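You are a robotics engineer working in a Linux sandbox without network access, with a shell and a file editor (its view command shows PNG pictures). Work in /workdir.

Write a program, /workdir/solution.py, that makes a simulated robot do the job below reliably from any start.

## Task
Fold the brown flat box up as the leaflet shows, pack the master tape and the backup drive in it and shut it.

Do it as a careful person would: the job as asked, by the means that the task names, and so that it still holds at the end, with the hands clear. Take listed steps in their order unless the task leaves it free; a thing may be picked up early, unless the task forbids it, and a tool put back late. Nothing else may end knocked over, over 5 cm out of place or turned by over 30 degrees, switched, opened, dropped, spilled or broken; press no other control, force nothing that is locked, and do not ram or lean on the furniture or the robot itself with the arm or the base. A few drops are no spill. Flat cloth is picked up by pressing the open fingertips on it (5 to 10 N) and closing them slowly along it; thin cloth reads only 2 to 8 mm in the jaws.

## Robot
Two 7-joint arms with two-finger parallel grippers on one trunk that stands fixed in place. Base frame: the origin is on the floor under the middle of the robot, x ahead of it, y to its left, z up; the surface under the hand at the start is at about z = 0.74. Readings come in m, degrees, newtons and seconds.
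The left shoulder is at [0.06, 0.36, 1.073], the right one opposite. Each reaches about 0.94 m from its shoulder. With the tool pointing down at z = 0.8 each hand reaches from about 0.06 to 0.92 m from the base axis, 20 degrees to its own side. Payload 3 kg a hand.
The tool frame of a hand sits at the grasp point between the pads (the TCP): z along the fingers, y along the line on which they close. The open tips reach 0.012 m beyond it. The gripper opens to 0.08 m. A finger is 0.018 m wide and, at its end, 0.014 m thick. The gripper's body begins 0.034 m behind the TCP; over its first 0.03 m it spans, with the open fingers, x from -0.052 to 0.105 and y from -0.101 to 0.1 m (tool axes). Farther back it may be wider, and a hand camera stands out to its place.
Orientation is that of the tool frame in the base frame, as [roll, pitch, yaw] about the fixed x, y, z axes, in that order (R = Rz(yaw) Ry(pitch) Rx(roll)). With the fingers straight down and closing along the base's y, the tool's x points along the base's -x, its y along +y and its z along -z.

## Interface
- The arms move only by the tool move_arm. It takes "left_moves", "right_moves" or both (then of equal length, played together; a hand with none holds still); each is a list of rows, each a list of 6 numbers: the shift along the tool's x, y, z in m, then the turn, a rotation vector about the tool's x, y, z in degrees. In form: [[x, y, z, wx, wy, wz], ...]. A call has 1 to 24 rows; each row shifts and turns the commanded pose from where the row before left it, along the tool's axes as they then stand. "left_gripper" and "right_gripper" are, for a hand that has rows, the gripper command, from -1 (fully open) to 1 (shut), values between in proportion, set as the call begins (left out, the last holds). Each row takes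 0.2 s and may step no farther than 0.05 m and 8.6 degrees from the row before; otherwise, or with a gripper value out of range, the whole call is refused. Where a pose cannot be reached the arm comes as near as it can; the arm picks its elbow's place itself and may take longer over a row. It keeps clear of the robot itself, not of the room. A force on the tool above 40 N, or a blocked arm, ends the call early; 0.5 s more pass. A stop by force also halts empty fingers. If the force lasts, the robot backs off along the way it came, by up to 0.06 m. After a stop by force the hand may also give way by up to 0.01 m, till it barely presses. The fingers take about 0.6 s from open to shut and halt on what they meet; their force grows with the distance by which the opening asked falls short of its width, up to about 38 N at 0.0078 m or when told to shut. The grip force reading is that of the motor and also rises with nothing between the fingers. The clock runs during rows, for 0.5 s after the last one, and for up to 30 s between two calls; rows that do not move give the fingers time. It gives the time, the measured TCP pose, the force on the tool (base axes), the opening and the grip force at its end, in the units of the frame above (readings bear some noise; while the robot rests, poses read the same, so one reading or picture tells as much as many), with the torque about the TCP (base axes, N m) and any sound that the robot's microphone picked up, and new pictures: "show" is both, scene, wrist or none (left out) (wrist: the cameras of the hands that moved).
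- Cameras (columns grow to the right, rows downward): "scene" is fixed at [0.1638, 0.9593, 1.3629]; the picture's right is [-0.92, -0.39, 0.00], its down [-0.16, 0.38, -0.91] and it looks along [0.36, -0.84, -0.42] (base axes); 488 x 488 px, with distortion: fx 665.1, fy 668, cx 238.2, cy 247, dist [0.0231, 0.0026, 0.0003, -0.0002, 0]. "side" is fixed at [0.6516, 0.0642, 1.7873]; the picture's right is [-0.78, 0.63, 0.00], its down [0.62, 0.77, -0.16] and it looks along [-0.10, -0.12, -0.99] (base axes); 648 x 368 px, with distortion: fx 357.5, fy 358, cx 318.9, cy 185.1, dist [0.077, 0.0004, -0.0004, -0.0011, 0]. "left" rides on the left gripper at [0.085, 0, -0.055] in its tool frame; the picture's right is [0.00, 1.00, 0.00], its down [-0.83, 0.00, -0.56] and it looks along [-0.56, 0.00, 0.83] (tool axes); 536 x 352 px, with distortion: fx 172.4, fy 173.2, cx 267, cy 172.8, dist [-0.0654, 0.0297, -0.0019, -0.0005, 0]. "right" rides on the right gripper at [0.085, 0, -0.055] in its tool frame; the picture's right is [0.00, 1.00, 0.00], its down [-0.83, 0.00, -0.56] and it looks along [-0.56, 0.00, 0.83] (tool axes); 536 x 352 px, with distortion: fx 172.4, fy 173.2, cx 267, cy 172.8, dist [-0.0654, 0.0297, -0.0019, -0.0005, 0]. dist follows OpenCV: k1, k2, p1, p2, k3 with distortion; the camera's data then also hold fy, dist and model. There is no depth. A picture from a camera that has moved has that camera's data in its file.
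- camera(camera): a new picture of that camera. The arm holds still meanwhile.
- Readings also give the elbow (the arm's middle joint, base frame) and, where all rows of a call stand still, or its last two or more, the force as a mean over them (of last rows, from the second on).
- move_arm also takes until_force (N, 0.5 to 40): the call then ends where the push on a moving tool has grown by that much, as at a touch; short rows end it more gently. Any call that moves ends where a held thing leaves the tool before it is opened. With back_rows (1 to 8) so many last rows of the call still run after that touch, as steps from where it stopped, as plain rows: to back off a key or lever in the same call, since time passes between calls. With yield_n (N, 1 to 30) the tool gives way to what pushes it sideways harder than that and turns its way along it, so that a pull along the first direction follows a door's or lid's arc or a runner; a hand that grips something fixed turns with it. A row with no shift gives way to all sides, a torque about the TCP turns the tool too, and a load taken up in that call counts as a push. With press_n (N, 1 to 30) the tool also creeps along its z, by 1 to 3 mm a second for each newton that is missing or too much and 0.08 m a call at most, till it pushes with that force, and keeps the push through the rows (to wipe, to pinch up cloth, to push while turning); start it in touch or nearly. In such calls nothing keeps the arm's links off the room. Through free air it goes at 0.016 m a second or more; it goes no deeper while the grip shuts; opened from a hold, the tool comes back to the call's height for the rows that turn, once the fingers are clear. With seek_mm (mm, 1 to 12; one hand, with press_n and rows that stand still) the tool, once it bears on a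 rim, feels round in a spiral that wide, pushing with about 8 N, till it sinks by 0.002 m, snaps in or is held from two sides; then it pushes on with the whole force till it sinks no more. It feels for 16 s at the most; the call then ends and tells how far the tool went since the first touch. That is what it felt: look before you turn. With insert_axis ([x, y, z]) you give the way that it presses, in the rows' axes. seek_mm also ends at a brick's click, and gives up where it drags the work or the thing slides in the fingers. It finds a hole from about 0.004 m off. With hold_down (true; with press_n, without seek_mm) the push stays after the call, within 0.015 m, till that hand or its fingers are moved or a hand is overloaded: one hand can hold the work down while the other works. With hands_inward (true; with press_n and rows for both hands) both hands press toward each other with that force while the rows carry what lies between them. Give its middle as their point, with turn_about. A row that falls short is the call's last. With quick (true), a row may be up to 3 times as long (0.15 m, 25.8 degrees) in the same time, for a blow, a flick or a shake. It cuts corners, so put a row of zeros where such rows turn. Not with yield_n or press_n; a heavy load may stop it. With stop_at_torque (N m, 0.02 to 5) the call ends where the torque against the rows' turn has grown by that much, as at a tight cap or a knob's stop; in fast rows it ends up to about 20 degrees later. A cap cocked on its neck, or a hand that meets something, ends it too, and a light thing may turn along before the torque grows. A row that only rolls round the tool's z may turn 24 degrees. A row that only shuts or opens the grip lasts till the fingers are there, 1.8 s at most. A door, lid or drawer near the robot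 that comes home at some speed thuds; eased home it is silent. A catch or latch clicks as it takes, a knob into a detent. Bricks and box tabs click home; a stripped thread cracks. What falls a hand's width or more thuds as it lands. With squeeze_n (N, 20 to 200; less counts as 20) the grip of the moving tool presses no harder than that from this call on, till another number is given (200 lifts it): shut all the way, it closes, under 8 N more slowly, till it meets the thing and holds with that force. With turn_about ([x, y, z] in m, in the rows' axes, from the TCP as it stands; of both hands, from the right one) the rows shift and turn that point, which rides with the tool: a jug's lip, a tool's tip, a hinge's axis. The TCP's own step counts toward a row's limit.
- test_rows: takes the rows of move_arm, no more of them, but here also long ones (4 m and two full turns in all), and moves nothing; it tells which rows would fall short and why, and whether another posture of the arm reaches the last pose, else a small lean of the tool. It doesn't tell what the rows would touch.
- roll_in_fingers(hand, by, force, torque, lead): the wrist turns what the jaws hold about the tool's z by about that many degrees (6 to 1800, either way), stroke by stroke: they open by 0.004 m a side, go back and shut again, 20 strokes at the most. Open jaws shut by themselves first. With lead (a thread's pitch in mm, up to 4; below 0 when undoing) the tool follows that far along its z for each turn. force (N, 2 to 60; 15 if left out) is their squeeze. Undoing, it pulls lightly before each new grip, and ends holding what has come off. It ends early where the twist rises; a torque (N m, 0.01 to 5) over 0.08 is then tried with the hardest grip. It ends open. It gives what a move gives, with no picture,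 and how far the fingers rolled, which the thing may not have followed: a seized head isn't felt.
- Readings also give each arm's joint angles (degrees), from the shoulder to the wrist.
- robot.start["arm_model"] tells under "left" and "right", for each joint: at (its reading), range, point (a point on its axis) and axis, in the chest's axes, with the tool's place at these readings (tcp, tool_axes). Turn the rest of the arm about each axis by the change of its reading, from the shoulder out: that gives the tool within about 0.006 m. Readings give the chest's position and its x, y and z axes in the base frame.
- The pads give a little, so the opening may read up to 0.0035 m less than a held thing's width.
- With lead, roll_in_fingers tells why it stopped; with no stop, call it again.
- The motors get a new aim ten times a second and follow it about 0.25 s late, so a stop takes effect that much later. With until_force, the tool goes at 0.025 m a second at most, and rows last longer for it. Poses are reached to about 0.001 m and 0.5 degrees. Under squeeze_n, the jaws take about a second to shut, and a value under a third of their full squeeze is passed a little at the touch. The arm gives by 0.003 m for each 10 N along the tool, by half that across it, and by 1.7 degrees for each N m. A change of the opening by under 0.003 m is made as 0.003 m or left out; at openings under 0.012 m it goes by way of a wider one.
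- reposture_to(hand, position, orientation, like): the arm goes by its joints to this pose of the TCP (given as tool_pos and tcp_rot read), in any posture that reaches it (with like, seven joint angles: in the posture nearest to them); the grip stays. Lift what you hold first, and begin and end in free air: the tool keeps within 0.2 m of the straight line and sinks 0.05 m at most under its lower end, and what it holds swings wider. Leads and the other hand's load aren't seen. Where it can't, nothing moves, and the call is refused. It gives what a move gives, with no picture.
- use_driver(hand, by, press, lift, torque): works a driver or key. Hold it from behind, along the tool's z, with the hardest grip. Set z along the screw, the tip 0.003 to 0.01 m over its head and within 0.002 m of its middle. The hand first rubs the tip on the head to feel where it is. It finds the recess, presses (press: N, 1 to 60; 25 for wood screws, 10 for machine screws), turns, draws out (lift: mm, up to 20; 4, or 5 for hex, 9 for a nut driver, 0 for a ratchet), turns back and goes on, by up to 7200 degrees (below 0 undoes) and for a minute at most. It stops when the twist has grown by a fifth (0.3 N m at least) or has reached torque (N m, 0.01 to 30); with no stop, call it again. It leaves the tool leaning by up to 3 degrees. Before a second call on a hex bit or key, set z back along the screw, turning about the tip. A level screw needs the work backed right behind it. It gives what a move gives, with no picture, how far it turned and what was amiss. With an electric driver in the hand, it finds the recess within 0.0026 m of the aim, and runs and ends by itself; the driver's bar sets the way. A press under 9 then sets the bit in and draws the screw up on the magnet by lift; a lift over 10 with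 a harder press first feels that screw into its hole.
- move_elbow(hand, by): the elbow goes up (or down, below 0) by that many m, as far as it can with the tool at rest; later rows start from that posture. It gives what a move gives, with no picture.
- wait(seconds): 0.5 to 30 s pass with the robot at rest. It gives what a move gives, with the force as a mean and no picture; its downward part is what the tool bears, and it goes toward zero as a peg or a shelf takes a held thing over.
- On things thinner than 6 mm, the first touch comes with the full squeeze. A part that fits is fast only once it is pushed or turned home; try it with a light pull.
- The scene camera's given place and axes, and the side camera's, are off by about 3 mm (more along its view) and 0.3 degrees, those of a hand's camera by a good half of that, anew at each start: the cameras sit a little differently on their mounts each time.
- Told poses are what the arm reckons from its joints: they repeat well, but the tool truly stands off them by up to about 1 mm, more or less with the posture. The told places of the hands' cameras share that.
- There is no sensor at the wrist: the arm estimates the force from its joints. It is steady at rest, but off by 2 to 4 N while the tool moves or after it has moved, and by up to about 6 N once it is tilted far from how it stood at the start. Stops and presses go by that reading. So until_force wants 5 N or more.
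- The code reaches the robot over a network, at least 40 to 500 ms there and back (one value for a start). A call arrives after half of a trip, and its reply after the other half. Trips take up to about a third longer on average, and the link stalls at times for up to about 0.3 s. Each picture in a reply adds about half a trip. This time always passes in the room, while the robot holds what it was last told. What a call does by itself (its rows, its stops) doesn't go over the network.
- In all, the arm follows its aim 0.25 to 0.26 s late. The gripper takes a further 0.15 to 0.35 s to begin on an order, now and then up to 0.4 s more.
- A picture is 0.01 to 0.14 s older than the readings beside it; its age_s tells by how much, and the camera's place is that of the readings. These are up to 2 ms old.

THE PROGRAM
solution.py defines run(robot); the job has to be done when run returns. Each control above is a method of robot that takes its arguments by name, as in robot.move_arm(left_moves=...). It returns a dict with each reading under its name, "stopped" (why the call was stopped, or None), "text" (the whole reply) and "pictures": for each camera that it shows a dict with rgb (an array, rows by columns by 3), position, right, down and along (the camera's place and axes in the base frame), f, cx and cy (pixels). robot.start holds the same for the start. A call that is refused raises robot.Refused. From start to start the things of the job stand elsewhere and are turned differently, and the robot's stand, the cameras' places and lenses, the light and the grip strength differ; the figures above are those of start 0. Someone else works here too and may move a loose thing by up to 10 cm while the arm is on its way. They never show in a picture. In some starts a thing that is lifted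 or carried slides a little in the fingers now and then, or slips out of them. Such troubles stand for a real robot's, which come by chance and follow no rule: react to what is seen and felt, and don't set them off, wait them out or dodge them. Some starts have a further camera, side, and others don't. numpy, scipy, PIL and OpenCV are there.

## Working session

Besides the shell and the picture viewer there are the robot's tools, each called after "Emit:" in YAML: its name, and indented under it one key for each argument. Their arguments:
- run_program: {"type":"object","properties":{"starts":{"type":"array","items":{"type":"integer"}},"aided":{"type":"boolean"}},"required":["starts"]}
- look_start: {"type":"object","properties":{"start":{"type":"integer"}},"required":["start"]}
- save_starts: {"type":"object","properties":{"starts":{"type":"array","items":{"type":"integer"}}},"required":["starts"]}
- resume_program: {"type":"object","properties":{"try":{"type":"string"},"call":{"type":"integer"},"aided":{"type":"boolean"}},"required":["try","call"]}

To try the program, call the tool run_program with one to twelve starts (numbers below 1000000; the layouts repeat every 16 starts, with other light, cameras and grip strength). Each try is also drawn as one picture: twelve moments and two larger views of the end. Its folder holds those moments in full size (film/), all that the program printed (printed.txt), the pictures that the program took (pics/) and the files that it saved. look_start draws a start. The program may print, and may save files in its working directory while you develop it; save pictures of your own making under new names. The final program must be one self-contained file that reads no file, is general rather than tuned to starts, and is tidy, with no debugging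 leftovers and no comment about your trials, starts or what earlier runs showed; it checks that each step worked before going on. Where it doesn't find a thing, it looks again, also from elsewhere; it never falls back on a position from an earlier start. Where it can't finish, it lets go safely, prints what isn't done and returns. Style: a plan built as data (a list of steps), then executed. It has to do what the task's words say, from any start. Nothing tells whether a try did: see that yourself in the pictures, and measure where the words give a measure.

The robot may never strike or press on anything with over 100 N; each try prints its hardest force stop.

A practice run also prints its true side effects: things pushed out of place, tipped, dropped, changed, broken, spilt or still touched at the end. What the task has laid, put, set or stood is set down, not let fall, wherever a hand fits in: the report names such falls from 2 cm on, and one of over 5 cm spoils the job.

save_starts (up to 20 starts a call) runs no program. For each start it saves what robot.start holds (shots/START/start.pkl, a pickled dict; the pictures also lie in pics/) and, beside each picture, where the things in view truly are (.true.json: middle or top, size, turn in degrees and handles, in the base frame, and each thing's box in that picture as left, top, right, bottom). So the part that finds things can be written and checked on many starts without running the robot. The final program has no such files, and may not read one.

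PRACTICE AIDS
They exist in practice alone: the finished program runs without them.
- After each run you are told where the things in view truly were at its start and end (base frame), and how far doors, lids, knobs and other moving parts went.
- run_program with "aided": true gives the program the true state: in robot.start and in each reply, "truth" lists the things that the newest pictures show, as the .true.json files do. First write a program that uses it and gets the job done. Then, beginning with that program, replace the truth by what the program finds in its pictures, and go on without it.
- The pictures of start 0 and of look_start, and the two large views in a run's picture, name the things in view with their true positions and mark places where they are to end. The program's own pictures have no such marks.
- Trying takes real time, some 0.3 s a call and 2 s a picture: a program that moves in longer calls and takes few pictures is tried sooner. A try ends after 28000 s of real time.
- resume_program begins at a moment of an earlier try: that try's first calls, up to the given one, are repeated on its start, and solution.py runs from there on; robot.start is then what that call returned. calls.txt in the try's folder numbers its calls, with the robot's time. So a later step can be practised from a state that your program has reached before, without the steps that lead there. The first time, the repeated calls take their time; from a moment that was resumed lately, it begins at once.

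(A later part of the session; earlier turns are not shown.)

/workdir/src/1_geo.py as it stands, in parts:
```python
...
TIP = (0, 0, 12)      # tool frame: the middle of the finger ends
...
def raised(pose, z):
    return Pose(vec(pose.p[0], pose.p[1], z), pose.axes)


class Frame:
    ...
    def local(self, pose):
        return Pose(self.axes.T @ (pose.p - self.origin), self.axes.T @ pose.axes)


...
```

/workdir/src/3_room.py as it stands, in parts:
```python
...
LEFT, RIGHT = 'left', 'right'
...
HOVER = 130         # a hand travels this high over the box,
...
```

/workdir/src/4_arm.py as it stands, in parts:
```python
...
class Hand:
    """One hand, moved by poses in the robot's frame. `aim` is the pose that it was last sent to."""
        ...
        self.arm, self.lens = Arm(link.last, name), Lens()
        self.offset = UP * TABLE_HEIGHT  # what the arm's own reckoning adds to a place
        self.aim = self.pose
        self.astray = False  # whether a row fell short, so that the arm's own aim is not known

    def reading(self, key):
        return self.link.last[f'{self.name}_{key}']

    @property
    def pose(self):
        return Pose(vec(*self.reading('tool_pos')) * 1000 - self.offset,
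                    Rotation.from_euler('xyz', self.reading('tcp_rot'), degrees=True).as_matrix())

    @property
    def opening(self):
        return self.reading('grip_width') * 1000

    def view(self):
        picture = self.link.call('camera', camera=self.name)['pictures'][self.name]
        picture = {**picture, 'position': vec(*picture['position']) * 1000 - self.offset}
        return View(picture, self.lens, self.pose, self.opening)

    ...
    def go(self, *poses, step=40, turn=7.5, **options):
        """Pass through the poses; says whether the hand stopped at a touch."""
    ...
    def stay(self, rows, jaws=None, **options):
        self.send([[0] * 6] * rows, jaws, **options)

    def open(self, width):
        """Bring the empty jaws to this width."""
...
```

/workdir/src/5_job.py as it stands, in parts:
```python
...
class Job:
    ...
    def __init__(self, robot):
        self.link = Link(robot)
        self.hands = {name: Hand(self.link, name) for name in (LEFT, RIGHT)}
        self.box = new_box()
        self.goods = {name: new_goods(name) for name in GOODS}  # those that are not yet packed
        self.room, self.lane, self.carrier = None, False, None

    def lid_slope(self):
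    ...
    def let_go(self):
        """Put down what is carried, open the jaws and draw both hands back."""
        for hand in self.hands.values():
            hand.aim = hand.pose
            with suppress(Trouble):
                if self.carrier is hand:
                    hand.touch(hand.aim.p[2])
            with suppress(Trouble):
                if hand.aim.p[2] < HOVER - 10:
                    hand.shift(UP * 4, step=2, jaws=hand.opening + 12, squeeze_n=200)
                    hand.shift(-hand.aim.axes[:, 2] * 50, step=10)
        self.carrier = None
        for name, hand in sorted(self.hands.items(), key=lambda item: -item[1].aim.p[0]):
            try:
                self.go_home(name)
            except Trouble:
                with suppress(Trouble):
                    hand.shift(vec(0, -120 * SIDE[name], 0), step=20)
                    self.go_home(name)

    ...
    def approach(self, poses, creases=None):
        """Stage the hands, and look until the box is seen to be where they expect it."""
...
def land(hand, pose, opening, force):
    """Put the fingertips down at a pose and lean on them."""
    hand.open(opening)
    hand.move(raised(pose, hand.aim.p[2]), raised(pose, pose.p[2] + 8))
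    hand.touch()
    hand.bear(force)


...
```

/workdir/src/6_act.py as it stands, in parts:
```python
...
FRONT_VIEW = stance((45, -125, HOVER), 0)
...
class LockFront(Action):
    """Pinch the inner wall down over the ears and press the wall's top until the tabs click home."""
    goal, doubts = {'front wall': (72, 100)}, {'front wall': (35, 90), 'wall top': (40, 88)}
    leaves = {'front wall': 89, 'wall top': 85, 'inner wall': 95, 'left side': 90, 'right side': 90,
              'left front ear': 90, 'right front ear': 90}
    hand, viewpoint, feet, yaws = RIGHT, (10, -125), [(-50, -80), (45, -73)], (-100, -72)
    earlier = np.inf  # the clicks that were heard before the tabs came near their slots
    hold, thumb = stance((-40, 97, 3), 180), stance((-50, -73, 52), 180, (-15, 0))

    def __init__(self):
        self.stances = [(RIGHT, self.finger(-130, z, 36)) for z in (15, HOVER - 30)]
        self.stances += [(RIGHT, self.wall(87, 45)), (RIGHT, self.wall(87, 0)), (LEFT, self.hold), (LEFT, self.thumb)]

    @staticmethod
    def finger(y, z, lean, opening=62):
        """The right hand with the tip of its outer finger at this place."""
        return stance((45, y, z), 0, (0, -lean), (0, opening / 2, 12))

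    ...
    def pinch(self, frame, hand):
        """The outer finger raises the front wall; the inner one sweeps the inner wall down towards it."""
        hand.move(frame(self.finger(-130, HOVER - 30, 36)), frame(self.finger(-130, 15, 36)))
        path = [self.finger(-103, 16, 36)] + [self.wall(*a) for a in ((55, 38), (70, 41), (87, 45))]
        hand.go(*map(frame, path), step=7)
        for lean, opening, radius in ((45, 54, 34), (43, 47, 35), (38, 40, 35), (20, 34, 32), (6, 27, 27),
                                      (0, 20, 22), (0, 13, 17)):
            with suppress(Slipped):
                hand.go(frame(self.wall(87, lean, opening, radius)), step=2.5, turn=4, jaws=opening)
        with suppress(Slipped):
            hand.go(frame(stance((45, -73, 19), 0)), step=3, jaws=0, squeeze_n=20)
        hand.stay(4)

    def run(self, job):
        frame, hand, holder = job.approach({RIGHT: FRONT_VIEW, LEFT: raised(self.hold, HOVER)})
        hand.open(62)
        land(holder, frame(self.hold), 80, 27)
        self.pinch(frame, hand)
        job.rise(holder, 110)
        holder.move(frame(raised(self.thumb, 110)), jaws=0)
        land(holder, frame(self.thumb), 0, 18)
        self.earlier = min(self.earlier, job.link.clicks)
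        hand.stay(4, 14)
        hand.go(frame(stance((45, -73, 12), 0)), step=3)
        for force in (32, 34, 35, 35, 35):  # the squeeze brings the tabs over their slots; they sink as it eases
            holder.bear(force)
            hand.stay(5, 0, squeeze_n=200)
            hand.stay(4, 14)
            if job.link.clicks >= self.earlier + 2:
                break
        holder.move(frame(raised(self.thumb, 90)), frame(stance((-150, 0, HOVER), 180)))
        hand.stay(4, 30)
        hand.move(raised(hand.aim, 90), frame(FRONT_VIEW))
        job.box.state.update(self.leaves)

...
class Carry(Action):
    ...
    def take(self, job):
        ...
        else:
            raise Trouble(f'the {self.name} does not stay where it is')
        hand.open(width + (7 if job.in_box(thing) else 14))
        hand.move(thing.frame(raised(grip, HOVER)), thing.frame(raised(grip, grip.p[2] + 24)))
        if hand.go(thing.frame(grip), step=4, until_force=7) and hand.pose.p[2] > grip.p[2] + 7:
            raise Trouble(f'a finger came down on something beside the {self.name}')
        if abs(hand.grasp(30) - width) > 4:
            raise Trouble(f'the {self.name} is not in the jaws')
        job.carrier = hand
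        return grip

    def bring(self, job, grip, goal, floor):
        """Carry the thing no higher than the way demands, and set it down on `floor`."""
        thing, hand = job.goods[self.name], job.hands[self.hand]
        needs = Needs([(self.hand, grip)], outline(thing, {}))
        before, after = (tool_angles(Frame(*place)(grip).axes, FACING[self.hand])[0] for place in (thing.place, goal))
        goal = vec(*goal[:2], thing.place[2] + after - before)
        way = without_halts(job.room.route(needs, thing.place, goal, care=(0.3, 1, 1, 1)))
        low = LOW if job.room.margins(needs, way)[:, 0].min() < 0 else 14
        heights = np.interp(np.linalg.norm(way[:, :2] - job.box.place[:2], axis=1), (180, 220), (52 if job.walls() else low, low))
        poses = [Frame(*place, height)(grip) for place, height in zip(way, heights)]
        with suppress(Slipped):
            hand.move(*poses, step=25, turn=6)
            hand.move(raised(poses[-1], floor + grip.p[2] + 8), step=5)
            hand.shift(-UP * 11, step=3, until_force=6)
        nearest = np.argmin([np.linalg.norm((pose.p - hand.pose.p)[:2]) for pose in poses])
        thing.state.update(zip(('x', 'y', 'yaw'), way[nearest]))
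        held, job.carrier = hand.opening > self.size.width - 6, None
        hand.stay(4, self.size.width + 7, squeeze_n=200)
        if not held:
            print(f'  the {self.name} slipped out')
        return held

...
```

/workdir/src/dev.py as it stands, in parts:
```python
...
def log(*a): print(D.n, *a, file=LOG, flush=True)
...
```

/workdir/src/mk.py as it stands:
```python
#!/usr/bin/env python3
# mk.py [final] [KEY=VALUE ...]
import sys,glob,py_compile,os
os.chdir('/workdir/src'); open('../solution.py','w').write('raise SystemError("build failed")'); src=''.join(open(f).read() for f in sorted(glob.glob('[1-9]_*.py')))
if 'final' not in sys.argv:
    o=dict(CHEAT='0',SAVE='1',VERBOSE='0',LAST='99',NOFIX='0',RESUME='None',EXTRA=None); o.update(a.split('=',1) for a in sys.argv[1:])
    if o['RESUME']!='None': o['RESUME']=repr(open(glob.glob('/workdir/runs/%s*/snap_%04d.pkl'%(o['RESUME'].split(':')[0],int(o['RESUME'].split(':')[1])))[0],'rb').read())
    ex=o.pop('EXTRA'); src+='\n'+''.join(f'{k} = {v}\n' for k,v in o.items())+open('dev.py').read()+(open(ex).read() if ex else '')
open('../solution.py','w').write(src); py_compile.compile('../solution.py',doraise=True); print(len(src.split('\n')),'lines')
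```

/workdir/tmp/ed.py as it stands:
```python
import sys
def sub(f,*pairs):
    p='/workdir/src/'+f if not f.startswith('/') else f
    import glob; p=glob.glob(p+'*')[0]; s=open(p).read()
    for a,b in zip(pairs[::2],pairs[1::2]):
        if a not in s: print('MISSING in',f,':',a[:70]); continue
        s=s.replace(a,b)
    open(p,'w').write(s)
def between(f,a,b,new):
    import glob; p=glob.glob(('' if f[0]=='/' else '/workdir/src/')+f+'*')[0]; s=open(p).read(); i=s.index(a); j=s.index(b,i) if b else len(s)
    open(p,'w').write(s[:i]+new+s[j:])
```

```bash
cd /workdir/tmp; python3 - <<'E'
from ed import *
sub('6_', """        hand.stay(4)

    def run(self, job):
        frame, hand, holder = job.approach({RIGHT: FRONT_VIEW, LEFT: raised(self.hold, HOVER)})
        hand.open(62)
        land(holder, frame(self.hold), 80, 27)
        self.pinch(frame, hand)
""", """        hand.stay(4)
        for z, opening in ((16, 22), (10, 24), (8, 24)):  # tabs that catch on the base need a lower grip
            if hand.opening > 11.5:
                hand.stay(3, opening)
                hand.aim = hand.pose
                hand.go(frame(self.finger(-77.5, z, 0, opening)), step=3)
                with suppress(Slipped):
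                    hand.stay(5, 0, squeeze_n=200)

    def run(self, job):
        self.earlier = min(self.earlier, job.link.clicks)
        frame, hand, holder = job.approach({RIGHT: FRONT_VIEW, LEFT: raised(self.hold, HOVER)})
        hand.open(62)
        land(holder, frame(self.hold), 80, 27)
        self.pinch(frame, hand)
""",
"""        self.earlier = min(self.earlier, job.link.clicks)
        hand.stay(4, 14)
        hand.go(""", """        hand.stay(4, 14)
        hand.aim = hand.pose
        hand.go(""",
"        hand.stay(4, 30)\n", "        hand.open(62)\n",
"# the clicks that were heard before the tabs came near their slots", "# the clicks that were heard before this step",
"        job.carrier = hand\n", "",
"held, job.carrier = hand.opening > self.size.width - 6, None", "held = hand.opening > self.size.width - 6")
sub('5_', "self.room, self.lane, self.carrier = None, False, None", "self.room, self.lane = None, False",
"if self.carrier is hand:", "if hand.holding:", "        self.carrier = None\n", "")
sub('4_', """    def view(self):""", """    @property
    def holding(self):
        return self.reading('grip_force') > 10 and self.opening > 0.8

    def view(self):""")
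E
cd ../src; cat > z.py <<'E'
_send=Hand.send
def send(self,rows,jaws=None,**o):
    try: return _send(self,rows,jaws,**o)
    finally:
        if getattr(D,'tr',0) and self.pose.p[2]<42 and self.name[0]=='r':
            p=D.job.box.frame.local(self.pose); log('   ',self.name[0],(p.p+p.axes@TIP).round(),'F',(D.job.box.frame.axes.T@self.reading('force')).round(),'w%.1f g%.0f'%(self.opening,self.reading('grip_force')))
Hand.send=send
f0=LockFront.run
def g0(self,job):
    D.tr=1
    try: f0(self,job)
    finally: D.tr=0
LockFront.run=g0
E
./mk.py RESUME=106_start32:346 EXTRA=z.py
```

```text
1830 lines
```

Emit:
resume_program:
  try: "106_start32"
  call: 346
  aided: true

```text
start 32: the program ran to its end; ended at 1229 s after 245 calls; force stops 0; side effects: none; picture: runs/109_start32/film.png
truly, at the start (base frame, m): brown flat box middle [0.578, -0.058, 0.741], turned -84.0 degrees; master tape middle [0.588, 0.163, 0.748], turned -59.0 degrees; brown flat box inside top [0.58, -0.058, 0.743], turned -84.0 degrees; backup drive middle [0.759, 0.183, 0.749], turned 74.0 degrees; brown flat box right side middle [0.59, -0.166, 0.741], turned to 0.0 degrees (shut 90.0, open 0.0); brown flat box right back ear middle [0.687, -0.155, 0.741], turned to 0.0 degrees (shut 90.0, open 0.0); brown flat box back wall middle [0.676, -0.047, 0.741], turned to -0.0 degrees (shut 90.0, open 0.0); brown flat box right front ear middle [0.49, -0.177, 0.741], turned to -0.0 degrees (shut 90.0, open 0.0); purple strip knob middle [0.558, 0.378, 0.749], turned -110.0 degrees; brown flat box right lid wing middle [0.782, -0.135, 0.741], turned to 0.0 degrees (shut 90.0, open 0.0); brown strip knob middle [0.618, 0.326, 0.749], turned -80.0 degrees; brown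 flat box front wall middle [0.48, -0.069, 0.741], turned to -0.0 degrees (shut 90.0, open 0.0); orange fader cap middle [0.618, 0.378, 0.748], turned -105.0 degrees; brown strip knob middle [0.558, 0.43, 0.749], turned -125.0 degrees; brown flat box lid middle [0.768, -0.037, 0.741], turned to 0.0 degrees (shut 90.0, open 0.0); brown flat box wall top middle [0.456, -0.072, 0.741], turned to -0.0 degrees (shut 90.0, open 0.0)
truly, at the end (base frame, m): brown flat box middle [0.507, -0.001, 0.741], turned -60.0 degrees; master tape middle [0.482, 0.035, 0.751], turned 30.0 degrees; brown flat box inside top [0.508, 0.0, 0.743], turned -60.0 degrees; backup drive middle [0.519, -0.03, 0.752], turned -150.0 degrees; brown strip knob middle [0.558, 0.43, 0.749], turned -125.0 degrees; purple strip knob middle [0.558, 0.378, 0.749], turned -110.0 degrees; red key cap middle [0.618, 0.43, 0.747], turned -78.0 degrees; orange fader cap middle [0.618, 0.378, 0.748], turned -105.0 degrees; brown strip knob middle [0.618, 0.326, 0.749], turned -80.0 degrees; green strip knob middle [0.678, 0.43, 0.749], turned -45.0 degrees; white strip knob middle [0.678, 0.378, 0.749], turned -65.0 degrees
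truly, parts that move: brown flat box right side turns from 90 (shut) to 0 (open) degrees: 0 at the start, 0 to 90.4 on the way, 90 at the end; brown flat box right back ear turns from 90 (shut) to 0 (open) degrees: 0 at the start, 0 to 90 on the way, 89.5 at the end; brown flat box back wall turns from 90 (shut) to 0 (open) degrees: -0 at the start, -0.4 to 90.6 on the way, 89.7 at the end; brown flat box right front ear turns from 90 (shut) to 0 (open) degrees: -0 at the start, -0 to 90.1 on the way, 89.5 at the end; brown flat box right lid wing turns from 90 (shut) to 0 (open) degrees: 0 at the start, -0.1 to 172 on the way, 95.8 at the end; brown flat box front wall turns from 90 (shut) to 0 (open) degrees: -0 at the start, -0 to 90.6 on the way, 89.3 at the end; brown flat box lid turns from 90 (shut) to 0 (open) degrees: 0 at the start, 0 to 92.5 on the way, 92.5 at the end; brown flat box wall top turns from 90 (shut) to 0 (open) degrees: -0 at the start, -0 to 92.4 on the way, 87.3 at the end
the box is done
```

```bash
cd /workdir; ./L | cut -c1-120 | head -70
```

```text
== runs/109_start32
346 ## lock the inner wall in its slots [733s]
349 see box 1 [589 -19 -85] q0.85 err [-0.3 0 0.7] FW 43/34 WT 9/56 IW 79/37 
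365 r [45 -68 25] F [-1 2 5] w20.7 g1
366 r [45 -68 24] F [-3 12 12] w16.7 g8
367 r [45 -68 24] F [-3 11 12] w16.0 g20
368 r [45 -68 24] F [-3 10 12] w16.0 g20
369 r [45 -68 25] F [-2 2 3] w23.1 g2
370 r [45 -68 16] F [-0 8 15] w24.5 g4
371 r [45 -68 16] F [0 8 15] w18.4 g20
372 r [45 -68 16] F [1 2 2] w24.8 g2
373 r [45 -68 8] F [0 6 9] w25.8 g3
374 r [45 -71 7] F [3 -2 11] w9.9 g20
382 SND heard: click, click
382 r [44 -71 7] F [-0 1 1] w14.3 g0
383 r [45 -72 12] F [-0 2 -2] w14.3 g0
387 r [46 -72 12] F [1 3 -1] w9.5 g20
388 r [45 -73 12] F [1 0 -2] w14.3 g0
391 r [45 -73 12] F [1 -0 -2] w62.6 g0
396 see box 1 [590 -20 -87] q0.86 err [-0.5 0.7 0.4] FW 90/89 WT 44/87 
396 ## fold up the flap [813s]
396 place [589.5 -20.3 -86.6] [19 -44 99 -169] -> 0:508,4,-60 min 3.0
398 see box 1 [593 -22 -87] q0.86 err [2.9 -1.4 0.5] 
408 see box 1 [507 5 -60] q0.83 err [0.7 0.6 0.4] 
412 see box 1 [506 6 -60] q0.94 err [-0.3 2 0.1] 
435 see box 1 [506 4 -60] q0.87 err [0.1 -0.4 -0.5] LF 56/0 
435 ## fold up the left wing [893s]
440 see box 1 [507 4 -59] q0.89 err [1.4 0.1 -0.3] 
461 see box 1 [510 2 -60] q0.85 err [0.4 -0.1 -0.6] LW 97/96 
461 ## fold up the right wing [948s]
465 see box 1 [510 4 -60] q0.87 err [0.1 1.5 -0.7] 
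490 see box 1 [510 2 -59] q0.85 err [0.4 0.5 0.1] RW 93/96 
490 ## raise the back wall [1009s]
495 see box 1 [508 2 -59] q0.80 err [-2.3 0.1 -0.2] 
517 see box 1 [509 2 -60] q0.83 err [-0.1 -0.9 -0.6] BW 26/32 LID 22/14 LW 100/91 
517 ## pack the master tape [1066s]
518 see box 1 [509 2 -60] q0.83 err [-0 -1.1 -0.6] LID 22/14 LW 100/91 
523 see master 1 [474 327 -90] q0.86 err [0.7 -2 -0.4] 
540 see master 1 [486 42 37] q0.57 err [1.1 4.1 5.7] 
540 ## pack the backup drive [1112s]
544 see box 1 [509 2 -60] q0.83 err [-0.1 -1.3 -0.7] LID 22/14 LW 100/91 
548 see backup 1 [465 456 90] q0.84 err [0.6 -0.9 -0.2] 
562 see backup 1 [522 -28 -150] q0.87 err [-1.1 -0.3 -0.2] 
562 ## shut the lid [1158s]
566 see box 1 [510 0 -60] q0.83 err [-0.2 -0.9 -0.8] LID 22/14 LW 100/91 
572 see box 1 [513 2 -59] q0.87 err [2.8 1.3 -0.5] LID 22/14 LW 100/91 
590 see box 1 [506 -3 -60] q0.91 err [-1.2 -2.1 0.5] RBE 82/90 LBE 81/90 BW 86/90 LID 97/92 LF 59/88 LW 99/91 
591 ## the box is done [1229s]
591 real 370s
```

```bash
cd /workdir/src; ./mk.py
```

```text
1817 lines
```

Emit:
run_program:
  starts: [97,98,99,100,105,110,113,114,115,116,121,126]
  aided: true

```text
start 97: the program ran to its end; ended at 1084 s after 555 calls; force stops 0; side effects: none; picture: runs/110_start97/film.png
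truly, at the start (base frame, m): brown flat box middle [0.517, -0.051, 0.741], turned -124.0 degrees; master tape middle [0.708, 0.113, 0.748], turned 129.0 degrees; brown flat box inside top [0.519, -0.052, 0.743], turned -124.0 degrees; backup drive middle [0.48, 0.165, 0.749], turned -7.0 degrees; white strip knob middle [0.528, 0.278, 0.749], turned -65.0 degrees; yellow key cap middle [0.528, 0.226, 0.747], turned -78.0 degrees; brown flat box lid middle [0.675, -0.159, 0.741], turned to 0.0 degrees (shut 90.0, open 0.0); brown flat box right lid wing middle [0.622, -0.241, 0.741], turned to 0.0 degrees (shut 90.0, open 0.0); green strip knob middle [0.528, 0.33, 0.749], turned -45.0 degrees; brown flat box lid flap middle [0.748, -0.208, 0.741], turned to 0.0 degrees (shut 90.0, open 0.0); brown flat box back wall middle [0.598, -0.106, 0.741], turned to -0.0 degrees (shut 90.0, open 0.0); brown strip knob middle [0.468, 0.226, 0.749], turned -80.0 degrees; orange fader cap middle [0.468, 0.278, 0.748], turned -105.0 degrees; brown flat box right back ear middle [0.537, -0.195, 0.741], turned to 0.0 degrees (shut 90.0, open 0.0); brown flat box left lid wing middle [0.733, -0.079, 0.741], turned to 0.0 degrees (shut 90.0, open 0.0); red key cap middle [0.468, 0.33, 0.747], turned -78.0 degrees
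truly, at the end (base frame, m): brown flat box middle [0.482, 0.003, 0.741], turned -50.0 degrees; master tape middle [0.453, 0.035, 0.751], turned -140.0 degrees; brown flat box inside top [0.483, 0.004, 0.743], turned -50.0 degrees; backup drive middle [0.503, -0.019, 0.752], turned 40.0 degrees; brown strip knob middle [0.408, 0.33, 0.749], turned -125.0 degrees; red key cap middle [0.468, 0.33, 0.747], turned -78.0 degrees; purple strip knob middle [0.408, 0.278, 0.749], turned -110.0 degrees; channel strip plinth middle [0.463, 0.59, 0.782], turned -90.0 degrees; orange fader cap middle [0.468, 0.278, 0.748], turned -105.0 degrees; green strip knob middle [0.528, 0.33, 0.749], turned -45.0 degrees; white strip knob middle [0.528, 0.278, 0.749], turned -65.0 degrees; brown strip knob middle [0.468, 0.226, 0.749], turned -80.0 degrees; channel strip hood middle [0.583, 0.59, 0.765], turned -90.0 degrees; leaflet middle [0.69, -0.522, 0.873], turned -102.0 degrees; yellow key cap middle [0.528, 0.226, 0.747], turned -78.0 degrees
truly, parts that move: brown flat box lid turns from 90 (shut) to 0 (open) degrees: 0 at the start, -0.1 to 92 on the way, 92 at the end; brown flat box right lid wing turns from 90 (shut) to 0 (open) degrees: 0 at the start, -0.1 to 172 on the way, 95.1 at the end; brown flat box lid flap turns from 90 (shut) to 0 (open) degrees: 0 at the start, 0 to 113.8 on the way, 88.1 at the end; brown flat box back wall turns from 90 (shut) to 0 (open) degrees: -0 at the start, -0.7 to 90.6 on the way, 89.3 at the end; brown flat box right back ear turns from 90 (shut) to 0 (open) degrees: 0 at the start, -78.9 to 162.1 on the way, 89.5 at the end; brown flat box left lid wing turns from 90 (shut) to 0 (open) degrees: 0 at the start, -0.1 to 172 on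 the way, 90 at the end; brown flat box left back ear turns from 90 (shut) to 0 (open) degrees: 0 at the start, -78.9 to 161.4 on the way, 89.5 at the end; brown flat box right side turns from 90 (shut) to 0 (open) degrees: 0 at the start, -0.1 to 161.8 on the way, 89.7 at the end
the box is done

start 98: the program ran to its end; ended at 1027 s after 530 calls; force stops 0; side effects: none; picture: runs/110_start98/film.png
truly, at the start (base frame, m): brown flat box middle [0.469, -0.132, 0.741], turned -87.0 degrees; master tape middle [0.426, 0.209, 0.748], turned 96.0 degrees; brown flat box inside top [0.47, -0.132, 0.743], turned -87.0 degrees; backup drive middle [0.634, 0.104, 0.749], turned -165.0 degrees; brown flat box right lid wing middle [0.667, -0.221, 0.741], turned to 0.0 degrees (shut 90.0, open 0.0); brown flat box lid middle [0.66, -0.123, 0.741], turned to 0.0 degrees (shut 90.0, open 0.0); brown flat box right back ear middle [0.571, -0.236, 0.741], turned to 0.0 degrees (shut 90.0, open 0.0); brown flat box lid flap middle [0.748, -0.119, 0.741], turned to 0.0 degrees (shut 90.0, open 0.0); brown flat box back wall middle [0.567, -0.128, 0.741], turned to -0.0 degrees (shut 90.0, open 0.0); brown strip knob middle [0.518, 0.226, 0.749], turned -80.0 degrees; yellow key cap middle [0.578, 0.226, 0.747], turned -78.0 degrees; brown flat box left lid wing middle [0.658, -0.025, 0.741], turned to 0.0 degrees (shut 90.0, open 0.0); orange fader cap middle [0.518, 0.278, 0.748], turned -105.0 degrees; purple strip knob middle [0.458, 0.278, 0.749], turned -110.0 degrees; white strip knob middle [0.578, 0.278, 0.749], turned -65.0 degrees; brown flat box right side middle [0.474, -0.24, 0.741], turned to 0.0 degrees (shut 90.0, open 0.0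)
truly, at the end (base frame, m): brown flat box middle [0.507, -0.012, 0.741], turned -61.0 degrees; master tape middle [0.484, 0.025, 0.751], turned -150.0 degrees; brown flat box inside top [0.509, -0.011, 0.743], turned -61.0 degrees; backup drive middle [0.522, -0.04, 0.752], turned -150.0 degrees; brown strip knob middle [0.458, 0.33, 0.749], turned -125.0 degrees; purple strip knob middle [0.458, 0.278, 0.749], turned -110.0 degrees; red key cap middle [0.518, 0.33, 0.747], turned -78.0 degrees; orange fader cap middle [0.518, 0.278, 0.748], turned -105.0 degrees; channel strip plinth middle [0.513, 0.59, 0.782], turned -90.0 degrees; green strip knob middle [0.578, 0.33, 0.749], turned -45.0 degrees; leaflet middle [0.679, -0.532, 0.873], turned -101.0 degrees; brown strip knob middle [0.518, 0.226, 0.749], turned -80.0 degrees; white strip knob middle [0.578, 0.278, 0.749], turned -65.0 degrees; yellow key cap middle [0.578, 0.226, 0.747], turned -78.0 degrees; channel strip hood middle [0.633, 0.59, 0.765], turned -90.0 degrees
truly, parts that move: brown flat box right lid wing turns from 90 (shut) to 0 (open) degrees: 0 at the start, -0.1 to 172 on the way, 95.3 at the end; brown flat box lid turns from 90 (shut) to 0 (open) degrees: 0 at the start, -0.1 to 92.1 on the way, 92.1 at the end; brown flat box right back ear turns from 90 (shut) to 0 (open) degrees: 0 at the start, -78.9 to 160.1 on the way, 89.5 at the end; brown flat box lid flap turns from 90 (shut) to 0 (open) degrees: 0 at the start, 0 to 116 on the way, 87.8 at the end; brown flat box back wall turns from 90 (shut) to 0 (open) degrees: -0 at the start, -0.3 to 90.6 on the way, 88.9 at the end; brown flat box left lid wing turns from 90 (shut) to 0 (open) degrees: 0 at the start, 0 to 172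 on the way, 91 at the end; brown flat box right side turns from 90 (shut) to 0 (open) degrees: 0 at the start, -0.1 to 161.7 on the way, 90.4 at the end; brown flat box left back ear turns from 90 (shut) to 0 (open) degrees: 0 at the start, -78.9 to 160.7 on the way, 89.4 at the end
the box is done

start 99: the program ran to its end; ended at 514 s after 244 calls; force stops 2, the hardest at 40 N; side effects: none; picture: runs/110_start99/film.png
truly, at the start (base frame, m): brown flat box middle [0.509, -0.211, 0.741], turned -103.0 degrees; master tape middle [0.421, 0.037, 0.748], turned -40.0 degrees; brown flat box inside top [0.511, -0.212, 0.743], turned -103.0 degrees; backup drive middle [0.578, 0.004, 0.749], turned -110.0 degrees; yellow key cap middle [0.528, 0.126, 0.747], turned -78.0 degrees; white strip knob middle [0.528, 0.178, 0.749], turned -65.0 degrees; brown strip knob middle [0.468, 0.126, 0.749], turned -80.0 degrees; brown flat box right side middle [0.486, -0.317, 0.741], turned to 0.0 degrees (shut 90.0, open 0.0); green strip knob middle [0.528, 0.23, 0.749], turned -45.0 degrees; orange fader cap middle [0.468, 0.178, 0.748], turned -105.0 degrees; brown flat box right front ear middle [0.388, -0.294, 0.741], turned to -0.0 degrees (shut 90.0, open 0.0); red key cap middle [0.468, 0.23, 0.747], turned -78.0 degrees; brown flat box right back ear middle [0.581, -0.338, 0.741], turned to 0.0 degrees (shut 90.0, open 0.0); purple strip knob middle [0.408, 0.178, 0.749], turned -110.0 degrees; brown strip knob middle [0.408, 0.23, 0.749], turned -125.0 degrees; brown flat box front wall middle [0.414, -0.19, 0.741], turned to -0.0 degrees (shut 90.0, open 0.0)
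truly, at the end (base frame, m): brown flat box middle [0.504, -0.18, 0.741], turned -103.0 degrees; master tape middle [0.35, 0.264, 0.748], turned -90.0 degrees; brown flat box inside top [0.506, -0.18, 0.743], turned -103.0 degrees; backup drive middle [0.337, 0.503, 0.749], turned -30.0 degrees; channel strip plinth middle [0.463, 0.49, 0.782], turned -90.0 degrees; brown flat box right front ear middle [0.382, -0.263, 0.742], turned to -0.0 degrees (shut 90.0, open 0.0); channel strip hood middle [0.583, 0.49, 0.765], turned -90.0 degrees; brown flat box right side middle [0.48, -0.285, 0.742], turned to 0.1 degrees (shut 90.0, open 0.0); brown strip knob middle [0.408, 0.23, 0.749], turned -125.0 degrees; leaflet middle [0.595, -0.616, 0.873], turned -95.0 degrees; red key cap middle [0.468, 0.23, 0.747], turned -78.0 degrees; brown flat box right back ear middle [0.575, -0.307, 0.742], turned to 0.1 degrees (shut 90.0, open 0.0); green strip knob middle [0.528, 0.23, 0.749], turned -45.0 degrees; purple strip knob middle [0.408, 0.178, 0.749], turned -110.0 degrees; orange fader cap middle [0.468, 0.178, 0.748], turned -105.0 degrees; brown flat box front wall middle [0.408, -0.158, 0.742], turned to 0.1 degrees (shut 90.0, open 0.0)
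truly, parts that move: brown flat box right side turns from 90 (shut) to 0 (open) degrees: 0 at the start, 0 to 0.1 on the way, 0.1 at the end; brown flat box right front ear turns from 90 (shut) to 0 (open) degrees: -0 at the start, -0 to -0 on the way, -0 at the end; brown flat box right back ear turns from 90 (shut) to 0 (open) degrees: 0 at the start, 0 to 0.1 on the way, 0.1 at the end; brown flat box front wall turns from 90 (shut) to 0 (open) degrees: -0 at the start, -0 to 0.1 on the way, 0.1 at the end; brown flat box wall top turns from 90 (shut) to 0 (open) degrees: -0 at the start, -0 to -0 on the way, 0 at the end; brown flat box inner wall turns from 90 (shut) to 0 (open) degrees: 0 at the start, 0 to 0 on the way, 0 at the end; brown flat box back wall turns from 90 (shut) to 0 (open) degrees: -0 at the start, -0 to -0 on the way, 0 at the end; brown flat box right lid wing turns from 90 (shut) to 0 (open) degrees: 0 at the start, 0 to 0 on the way, 0 at the end
  the left hand fell short
  the left hand fell short
  the left hand fell short
  the left hand fell short
  the left hand fell short
  the left hand fell short
  the left hand fell short
  the left hand fell short
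not done: calibrate the cameras

start 100: the program ran to its end; ended at 1396 s after 741 calls; force stops 1, the hardest at 40 N; side effects: none; picture: runs/110_start100/film.png
truly, at the start (base frame, m): brown flat box middle [0.399, -0.129, 0.741], turned -87.0 degrees; master tape middle [0.345, 0.124, 0.748], turned 133.0 degrees; brown flat box inside top [0.401, -0.129, 0.743], turned -87.0 degrees; backup drive middle [0.634, 0.172, 0.749], turned -158.0 degrees; brown flat box right back ear middle [0.503, -0.231, 0.741], turned to 0.0 degrees (shut 90.0, open 0.0); brown flat box right side middle [0.405, -0.237, 0.741], turned to 0.0 degrees (shut 90.0, open 0.0); brown flat box right lid wing middle [0.598, -0.216, 0.741], turned to 0.0 degrees (shut 90.0, open 0.0); brown flat box back wall middle [0.497, -0.123, 0.741], turned to -0.0 degrees (shut 90.0, open 0.0); brown flat box lid middle [0.59, -0.118, 0.741], turned to 0.0 degrees (shut 90.0, open 0.0); brown flat box right front ear middle [0.305, -0.242, 0.741], turned to -0.0 degrees (shut 90.0, open 0.0); yellow key cap middle [0.528, 0.226, 0.747], turned -78.0 degrees; brown strip knob middle [0.468, 0.226, 0.749], turned -80.0 degrees; white strip knob middle [0.528, 0.278, 0.749], turned -65.0 degrees; brown flat box lid flap middle [0.678, -0.113, 0.741], turned to 0.0 degrees (shut 90.0, open 0.0); brown flat box left back ear middle [0.491, -0.016, 0.741], turned to 0.0 degrees (shut 90.0, open 0.0); orange fader cap middle [0.468, 0.278, 0.748], turned -105.0 degrees
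truly, at the end (base frame, m): brown flat box middle [0.435, -0.022, 0.741], turned -64.0 degrees; master tape middle [0.342, 0.28, 0.748], turned 180.0 degrees; brown flat box inside top [0.436, -0.021, 0.743], turned -64.0 degrees; backup drive middle [0.341, 0.529, 0.749], turned 150.0 degrees; leaflet middle [0.58, -0.523, 0.873], turned -106.0 degrees; brown strip knob middle [0.408, 0.33, 0.749], turned -125.0 degrees; red key cap middle [0.468, 0.33, 0.747], turned -78.0 degrees; purple strip knob middle [0.408, 0.278, 0.749], turned -110.0 degrees; channel strip plinth middle [0.463, 0.59, 0.782], turned -90.0 degrees; orange fader cap middle [0.468, 0.278, 0.748], turned -105.0 degrees; green strip knob middle [0.528, 0.33, 0.749], turned -45.0 degrees; white strip knob middle [0.528, 0.278, 0.749], turned -65.0 degrees; brown strip knob middle [0.468, 0.226, 0.749], turned -80.0 degrees; channel strip hood middle [0.583, 0.59, 0.765], turned -90.0 degrees; yellow key cap middle [0.528, 0.226, 0.747], turned -78.0 degrees; brown flat box left lid wing middle [0.534, 0.116, 0.832], turned to 90.1 degrees (shut 90.0, open 0.0)
truly, parts that move: brown flat box right back ear turns from 90 (shut) to 0 (open) degrees: 0 at the start, -78.8 to 163.2 on the way, 84.8 at the end; brown flat box right side turns from 90 (shut) to 0 (open) degrees: 0 at the start, -0.1 to 161.6 on the way, 90.1 at the end; brown flat box right lid wing turns from 90 (shut) to 0 (open) degrees: 0 at the start, -0.1 to 172 on the way, 95.1 at the end; brown flat box back wall turns from 90 (shut) to 0 (open) degrees: -0 at the start, -0.5 to 49.9 on the way, 32.1 at the end; brown flat box lid turns from 90 (shut) to 0 (open) degrees: 0 at the start, -0.1 to 44.9 on the way, 17.7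 at the end; brown flat box right front ear turns from 90 (shut) to 0 (open) degrees: -0 at the start, -78.9 to 162.1 on the way, 89.5 at the end; brown flat box lid flap turns from 90 (shut) to 0 (open) degrees: 0 at the start, 0 to 110.9 on the way, 54.6 at the end; brown flat box left back ear turns from 90 (shut) to 0 (open) degrees: 0 at the start, -78.8 to 162.1 on the way, 83 at the end
  the right hand stopped in row 22 (right hand): the force on the tool passed it
  the box does not stay where it is
  the master tape is not in the jaws
  the master tape is not in the jaws
  the master tape is not in the jaws
  the master tape is not in the jaws
  the master tape is not in the jaws
  the master tape is not in the jaws
  the master tape is not in the jaws
  the master tape is not in the jaws
not done: pack the master tape

start 105: the program ran to its end; ended at 1406 s after 685 calls; force stops 3, the hardest at 40 N; side effects: strip bass knob was pushed out of place; picture: runs/110_start105/film.png
truly, at the start (base frame, m): brown flat box middle [0.508, -0.149, 0.741], turned 153.0 degrees; master tape middle [0.33, 0.054, 0.748], turned -43.0 degrees; brown flat box inside top [0.507, -0.15, 0.743], turned 153.0 degrees; backup drive middle [0.626, 0.068, 0.749], turned 83.0 degrees; brown strip knob middle [0.468, 0.126, 0.749], turned -80.0 degrees; yellow key cap middle [0.528, 0.126, 0.747], turned -78.0 degrees; white strip knob middle [0.528, 0.178, 0.749], turned -65.0 degrees; orange fader cap middle [0.468, 0.178, 0.748], turned -105.0 degrees; brown flat box left back ear middle [0.56, -0.285, 0.741], turned to 0.0 degrees (shut 90.0, open 0.0); purple strip knob middle [0.408, 0.178, 0.749], turned -110.0 degrees; green strip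 knob middle [0.528, 0.23, 0.749], turned -45.0 degrees; brown flat box left lid wing middle [0.507, -0.367, 0.741], turned to 0.0 degrees (shut 90.0, open 0.0); red key cap middle [0.468, 0.23, 0.747], turned -78.0 degrees; brown strip knob middle [0.408, 0.23, 0.749], turned -125.0 degrees; brown flat box left side middle [0.604, -0.198, 0.741], turned to 0.0 degrees (shut 90.0, open 0.0); brown flat box right front ear middle [0.457, -0.011, 0.741], turned to -0.0 degrees (shut 90.0, open 0.0)
truly, at the end (base frame, m): brown flat box middle [0.515, -0.109, 0.741], turned -35.0 degrees; master tape middle [0.48, -0.086, 0.751], turned 55.0 degrees; brown flat box inside top [0.516, -0.108, 0.743], turned -35.0 degrees; backup drive middle [0.539, -0.124, 0.752], turned -128.0 degrees; channel strip plinth middle [0.463, 0.49, 0.782], turned -90.0 degrees; channel strip hood middle [0.583, 0.49, 0.765], turned -90.0 degrees; brown strip knob middle [0.408, 0.23, 0.749], turned -125.0 degrees; red key cap middle [0.468, 0.23, 0.747], turned -78.0 degrees; brown flat box wall top middle [0.473, -0.169, 0.785], turned to 79.1 degrees (shut 90.0, open 0.0); green strip knob middle [0.528, 0.23, 0.749], turned -45.0 degrees; brown flat box right front ear middle [0.522, -0.203, 0.763], turned to 89.5 degrees (shut 90.0, open 0.0); purple strip knob middle [0.408, 0.178, 0.749], turned -110.0 degrees; brown flat box front wall middle [0.471, -0.172, 0.763], turned to 89.4 degrees (shut 90.0, open 0.0); brown flat box inner wall middle [0.475, -0.166, 0.765], turned to 99.8 degrees (shut 90.0, open 0.0); orange fader cap middle [0.468, 0.178, 0.748], turned -105.0 degrees; leaflet middle [0.652, -0.636, 0.873], turned -102.0 degrees
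truly, parts that move: brown flat box left back ear turns from 90 (shut) to 0 (open) degrees: 0 at the start, -78.9 to 160.1 on the way, 90 at the end; brown flat box left lid wing turns from 90 (shut) to 0 (open) degrees: 0 at the start, 0 to 172 on the way, 91.2 at the end; brown flat box left side turns from 90 (shut) to 0 (open) degrees: 0 at the start, -0.1 to 161.6 on the way, 89.2 at the end; brown flat box right front ear turns from 90 (shut) to 0 (open) degrees: -0 at the start, -78.9 to 158.6 on the way, 89.5 at the end; brown flat box back wall turns from 90 (shut) to 0 (open) degrees: -0 at the start, -0.5 to 90.6 on the way, 89.2 at the end; brown flat box lid turns from 90 (shut) to 0 (open) degrees: 0 at the start, -0.1 to 92.4 on the way, 92.4 at the end; brown flat box right back ear turns from 90 (shut) to 0 (open) degrees: 0 at the start, -78.9 to 159.8 on the way, 89.5 at the end; brown flat box right lid wing turns from 90 (shut) to 0 (open) degrees: 0 at the start, -0.1 to 172 on the way, 95.9 at the end
  the left hand stopped in row 12 (right hand): the force on the tool passed its
  the left hand stopped in row 8 (right hand): the force on the tool passed its 
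  the right hand stopped in row 3 (left hand): the force on the tool passed its 
the box is done

start 110: the program ran to its end; ended at 1257 s after 616 calls; force stops 2, the hardest at 40 N; side effects: none; picture: runs/110_start110/film.png
truly, at the start (base frame, m): brown flat box middle [0.599, -0.245, 0.741], turned -76.0 degrees; master tape middle [0.457, -0.038, 0.748], turned 150.0 degrees; brown flat box inside top [0.601, -0.245, 0.743], turned -76.0 degrees; backup drive middle [0.657, 0.011, 0.749], turned 121.0 degrees; yellow key cap middle [0.628, 0.126, 0.747], turned -78.0 degrees; brown strip knob middle [0.568, 0.126, 0.749], turned -80.0 degrees; white strip knob middle [0.628, 0.178, 0.749], turned -65.0 degrees; orange fader cap middle [0.568, 0.178, 0.748], turned -105.0 degrees; brown flat box left back ear middle [0.668, -0.117, 0.741], turned to 0.0 degrees (shut 90.0, open 0.0); brown flat box right front ear middle [0.529, -0.375, 0.741], turned to -0.0 degrees (shut 90.0, open 0.0); purple strip knob middle [0.508, 0.178, 0.749], turned -110.0 degrees; brown flat box left side middle [0.573, -0.14, 0.741], turned to 0.0 degrees (shut 90.0, open 0.0); green strip knob middle [0.628, 0.23, 0.749], turned -45.0 degrees; brown flat box left lid wing middle [0.763, -0.102, 0.741], turned to 0.0 degrees (shut 90.0, open 0.0); brown flat box right side middle [0.626, -0.35, 0.741], turned to 0.0 degrees (shut 90.0, open 0.0); red key cap middle [0.568, 0.23, 0.747], turned -78.0 degrees
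truly, at the end (base frame, m): brown flat box middle [0.542, -0.132, 0.741], turned -45.0 degrees; master tape middle [0.51, -0.104, 0.751], turned -135.0 degrees; brown flat box inside top [0.543, -0.131, 0.743], turned -45.0 degrees; backup drive middle [0.564, -0.154, 0.752], turned -135.0 degrees; channel strip plinth middle [0.563, 0.49, 0.782], turned -90.0 degrees; brown flat box wall top middle [0.49, -0.184, 0.785], turned to 81.7 degrees (shut 90.0, open 0.0); brown flat box right front ear middle [0.532, -0.226, 0.763], turned to 89.5 degrees (shut 90.0, open 0.0); brown strip knob middle [0.508, 0.23, 0.749], turned -125.0 degrees; brown flat box front wall middle [0.488, -0.187, 0.763], turned to 89.4 degrees (shut 90.0, open 0.0); brown flat box inner wall middle [0.493, -0.182, 0.764], turned to 97.3 degrees (shut 90.0, open 0.0); brown flat box lid flap middle [0.495, -0.179, 0.767], turned to 88.3 degrees (shut 90.0, open 0.0); red key cap middle [0.568, 0.23, 0.747], turned -78.0 degrees; brown flat box left front ear middle [0.448, -0.142, 0.763], turned to 89.5 degrees (shut 90.0, open 0.0); purple strip knob middle [0.508, 0.178, 0.749], turned -110.0 degrees; channel strip hood middle [0.683, 0.49, 0.765], turned -90.0 degrees; brown flat box lid middle [0.546, -0.128, 0.784], turned to 91.5 degrees (shut 90.0, open 0.0)
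truly, parts that move: brown flat box left back ear turns from 90 (shut) to 0 (open) degrees: 0 at the start, -78.9 to 158.7 on the way, 89.4 at the end; brown flat box right front ear turns from 90 (shut) to 0 (open) degrees: -0 at the start, -78.9 to 158.9 on the way, 89.5 at the end; brown flat box left side turns from 90 (shut) to 0 (open) degrees: 0 at the start, -0.1 to 161.7 on the way, 89 at the end; brown flat box left lid wing turns from 90 (shut) to 0 (open) degrees: 0 at the start, -0.1 to 172 on the way, 90.8 at the end; brown flat box right side turns from 90 (shut) to 0 (open) degrees: 0 at the start, -0.1 to 161.5 on the way, 90 at the end; brown flat box wall top turns from 90 (shut) to 0 (open) degrees: -0 at the start, -0.4 to 83.3 on the way, 81.7 at the end; brown flat box front wall turns from 90 (shut) to 0 (open) degrees: -0 at the start, -0.3 to 90.7 on the way, 89.4 at the end; brown flat box inner wall turns from 90 (shut) to 0 (open) degrees: 0 at the start, -0.2 to 154.5 on the way, 97.3 at the end
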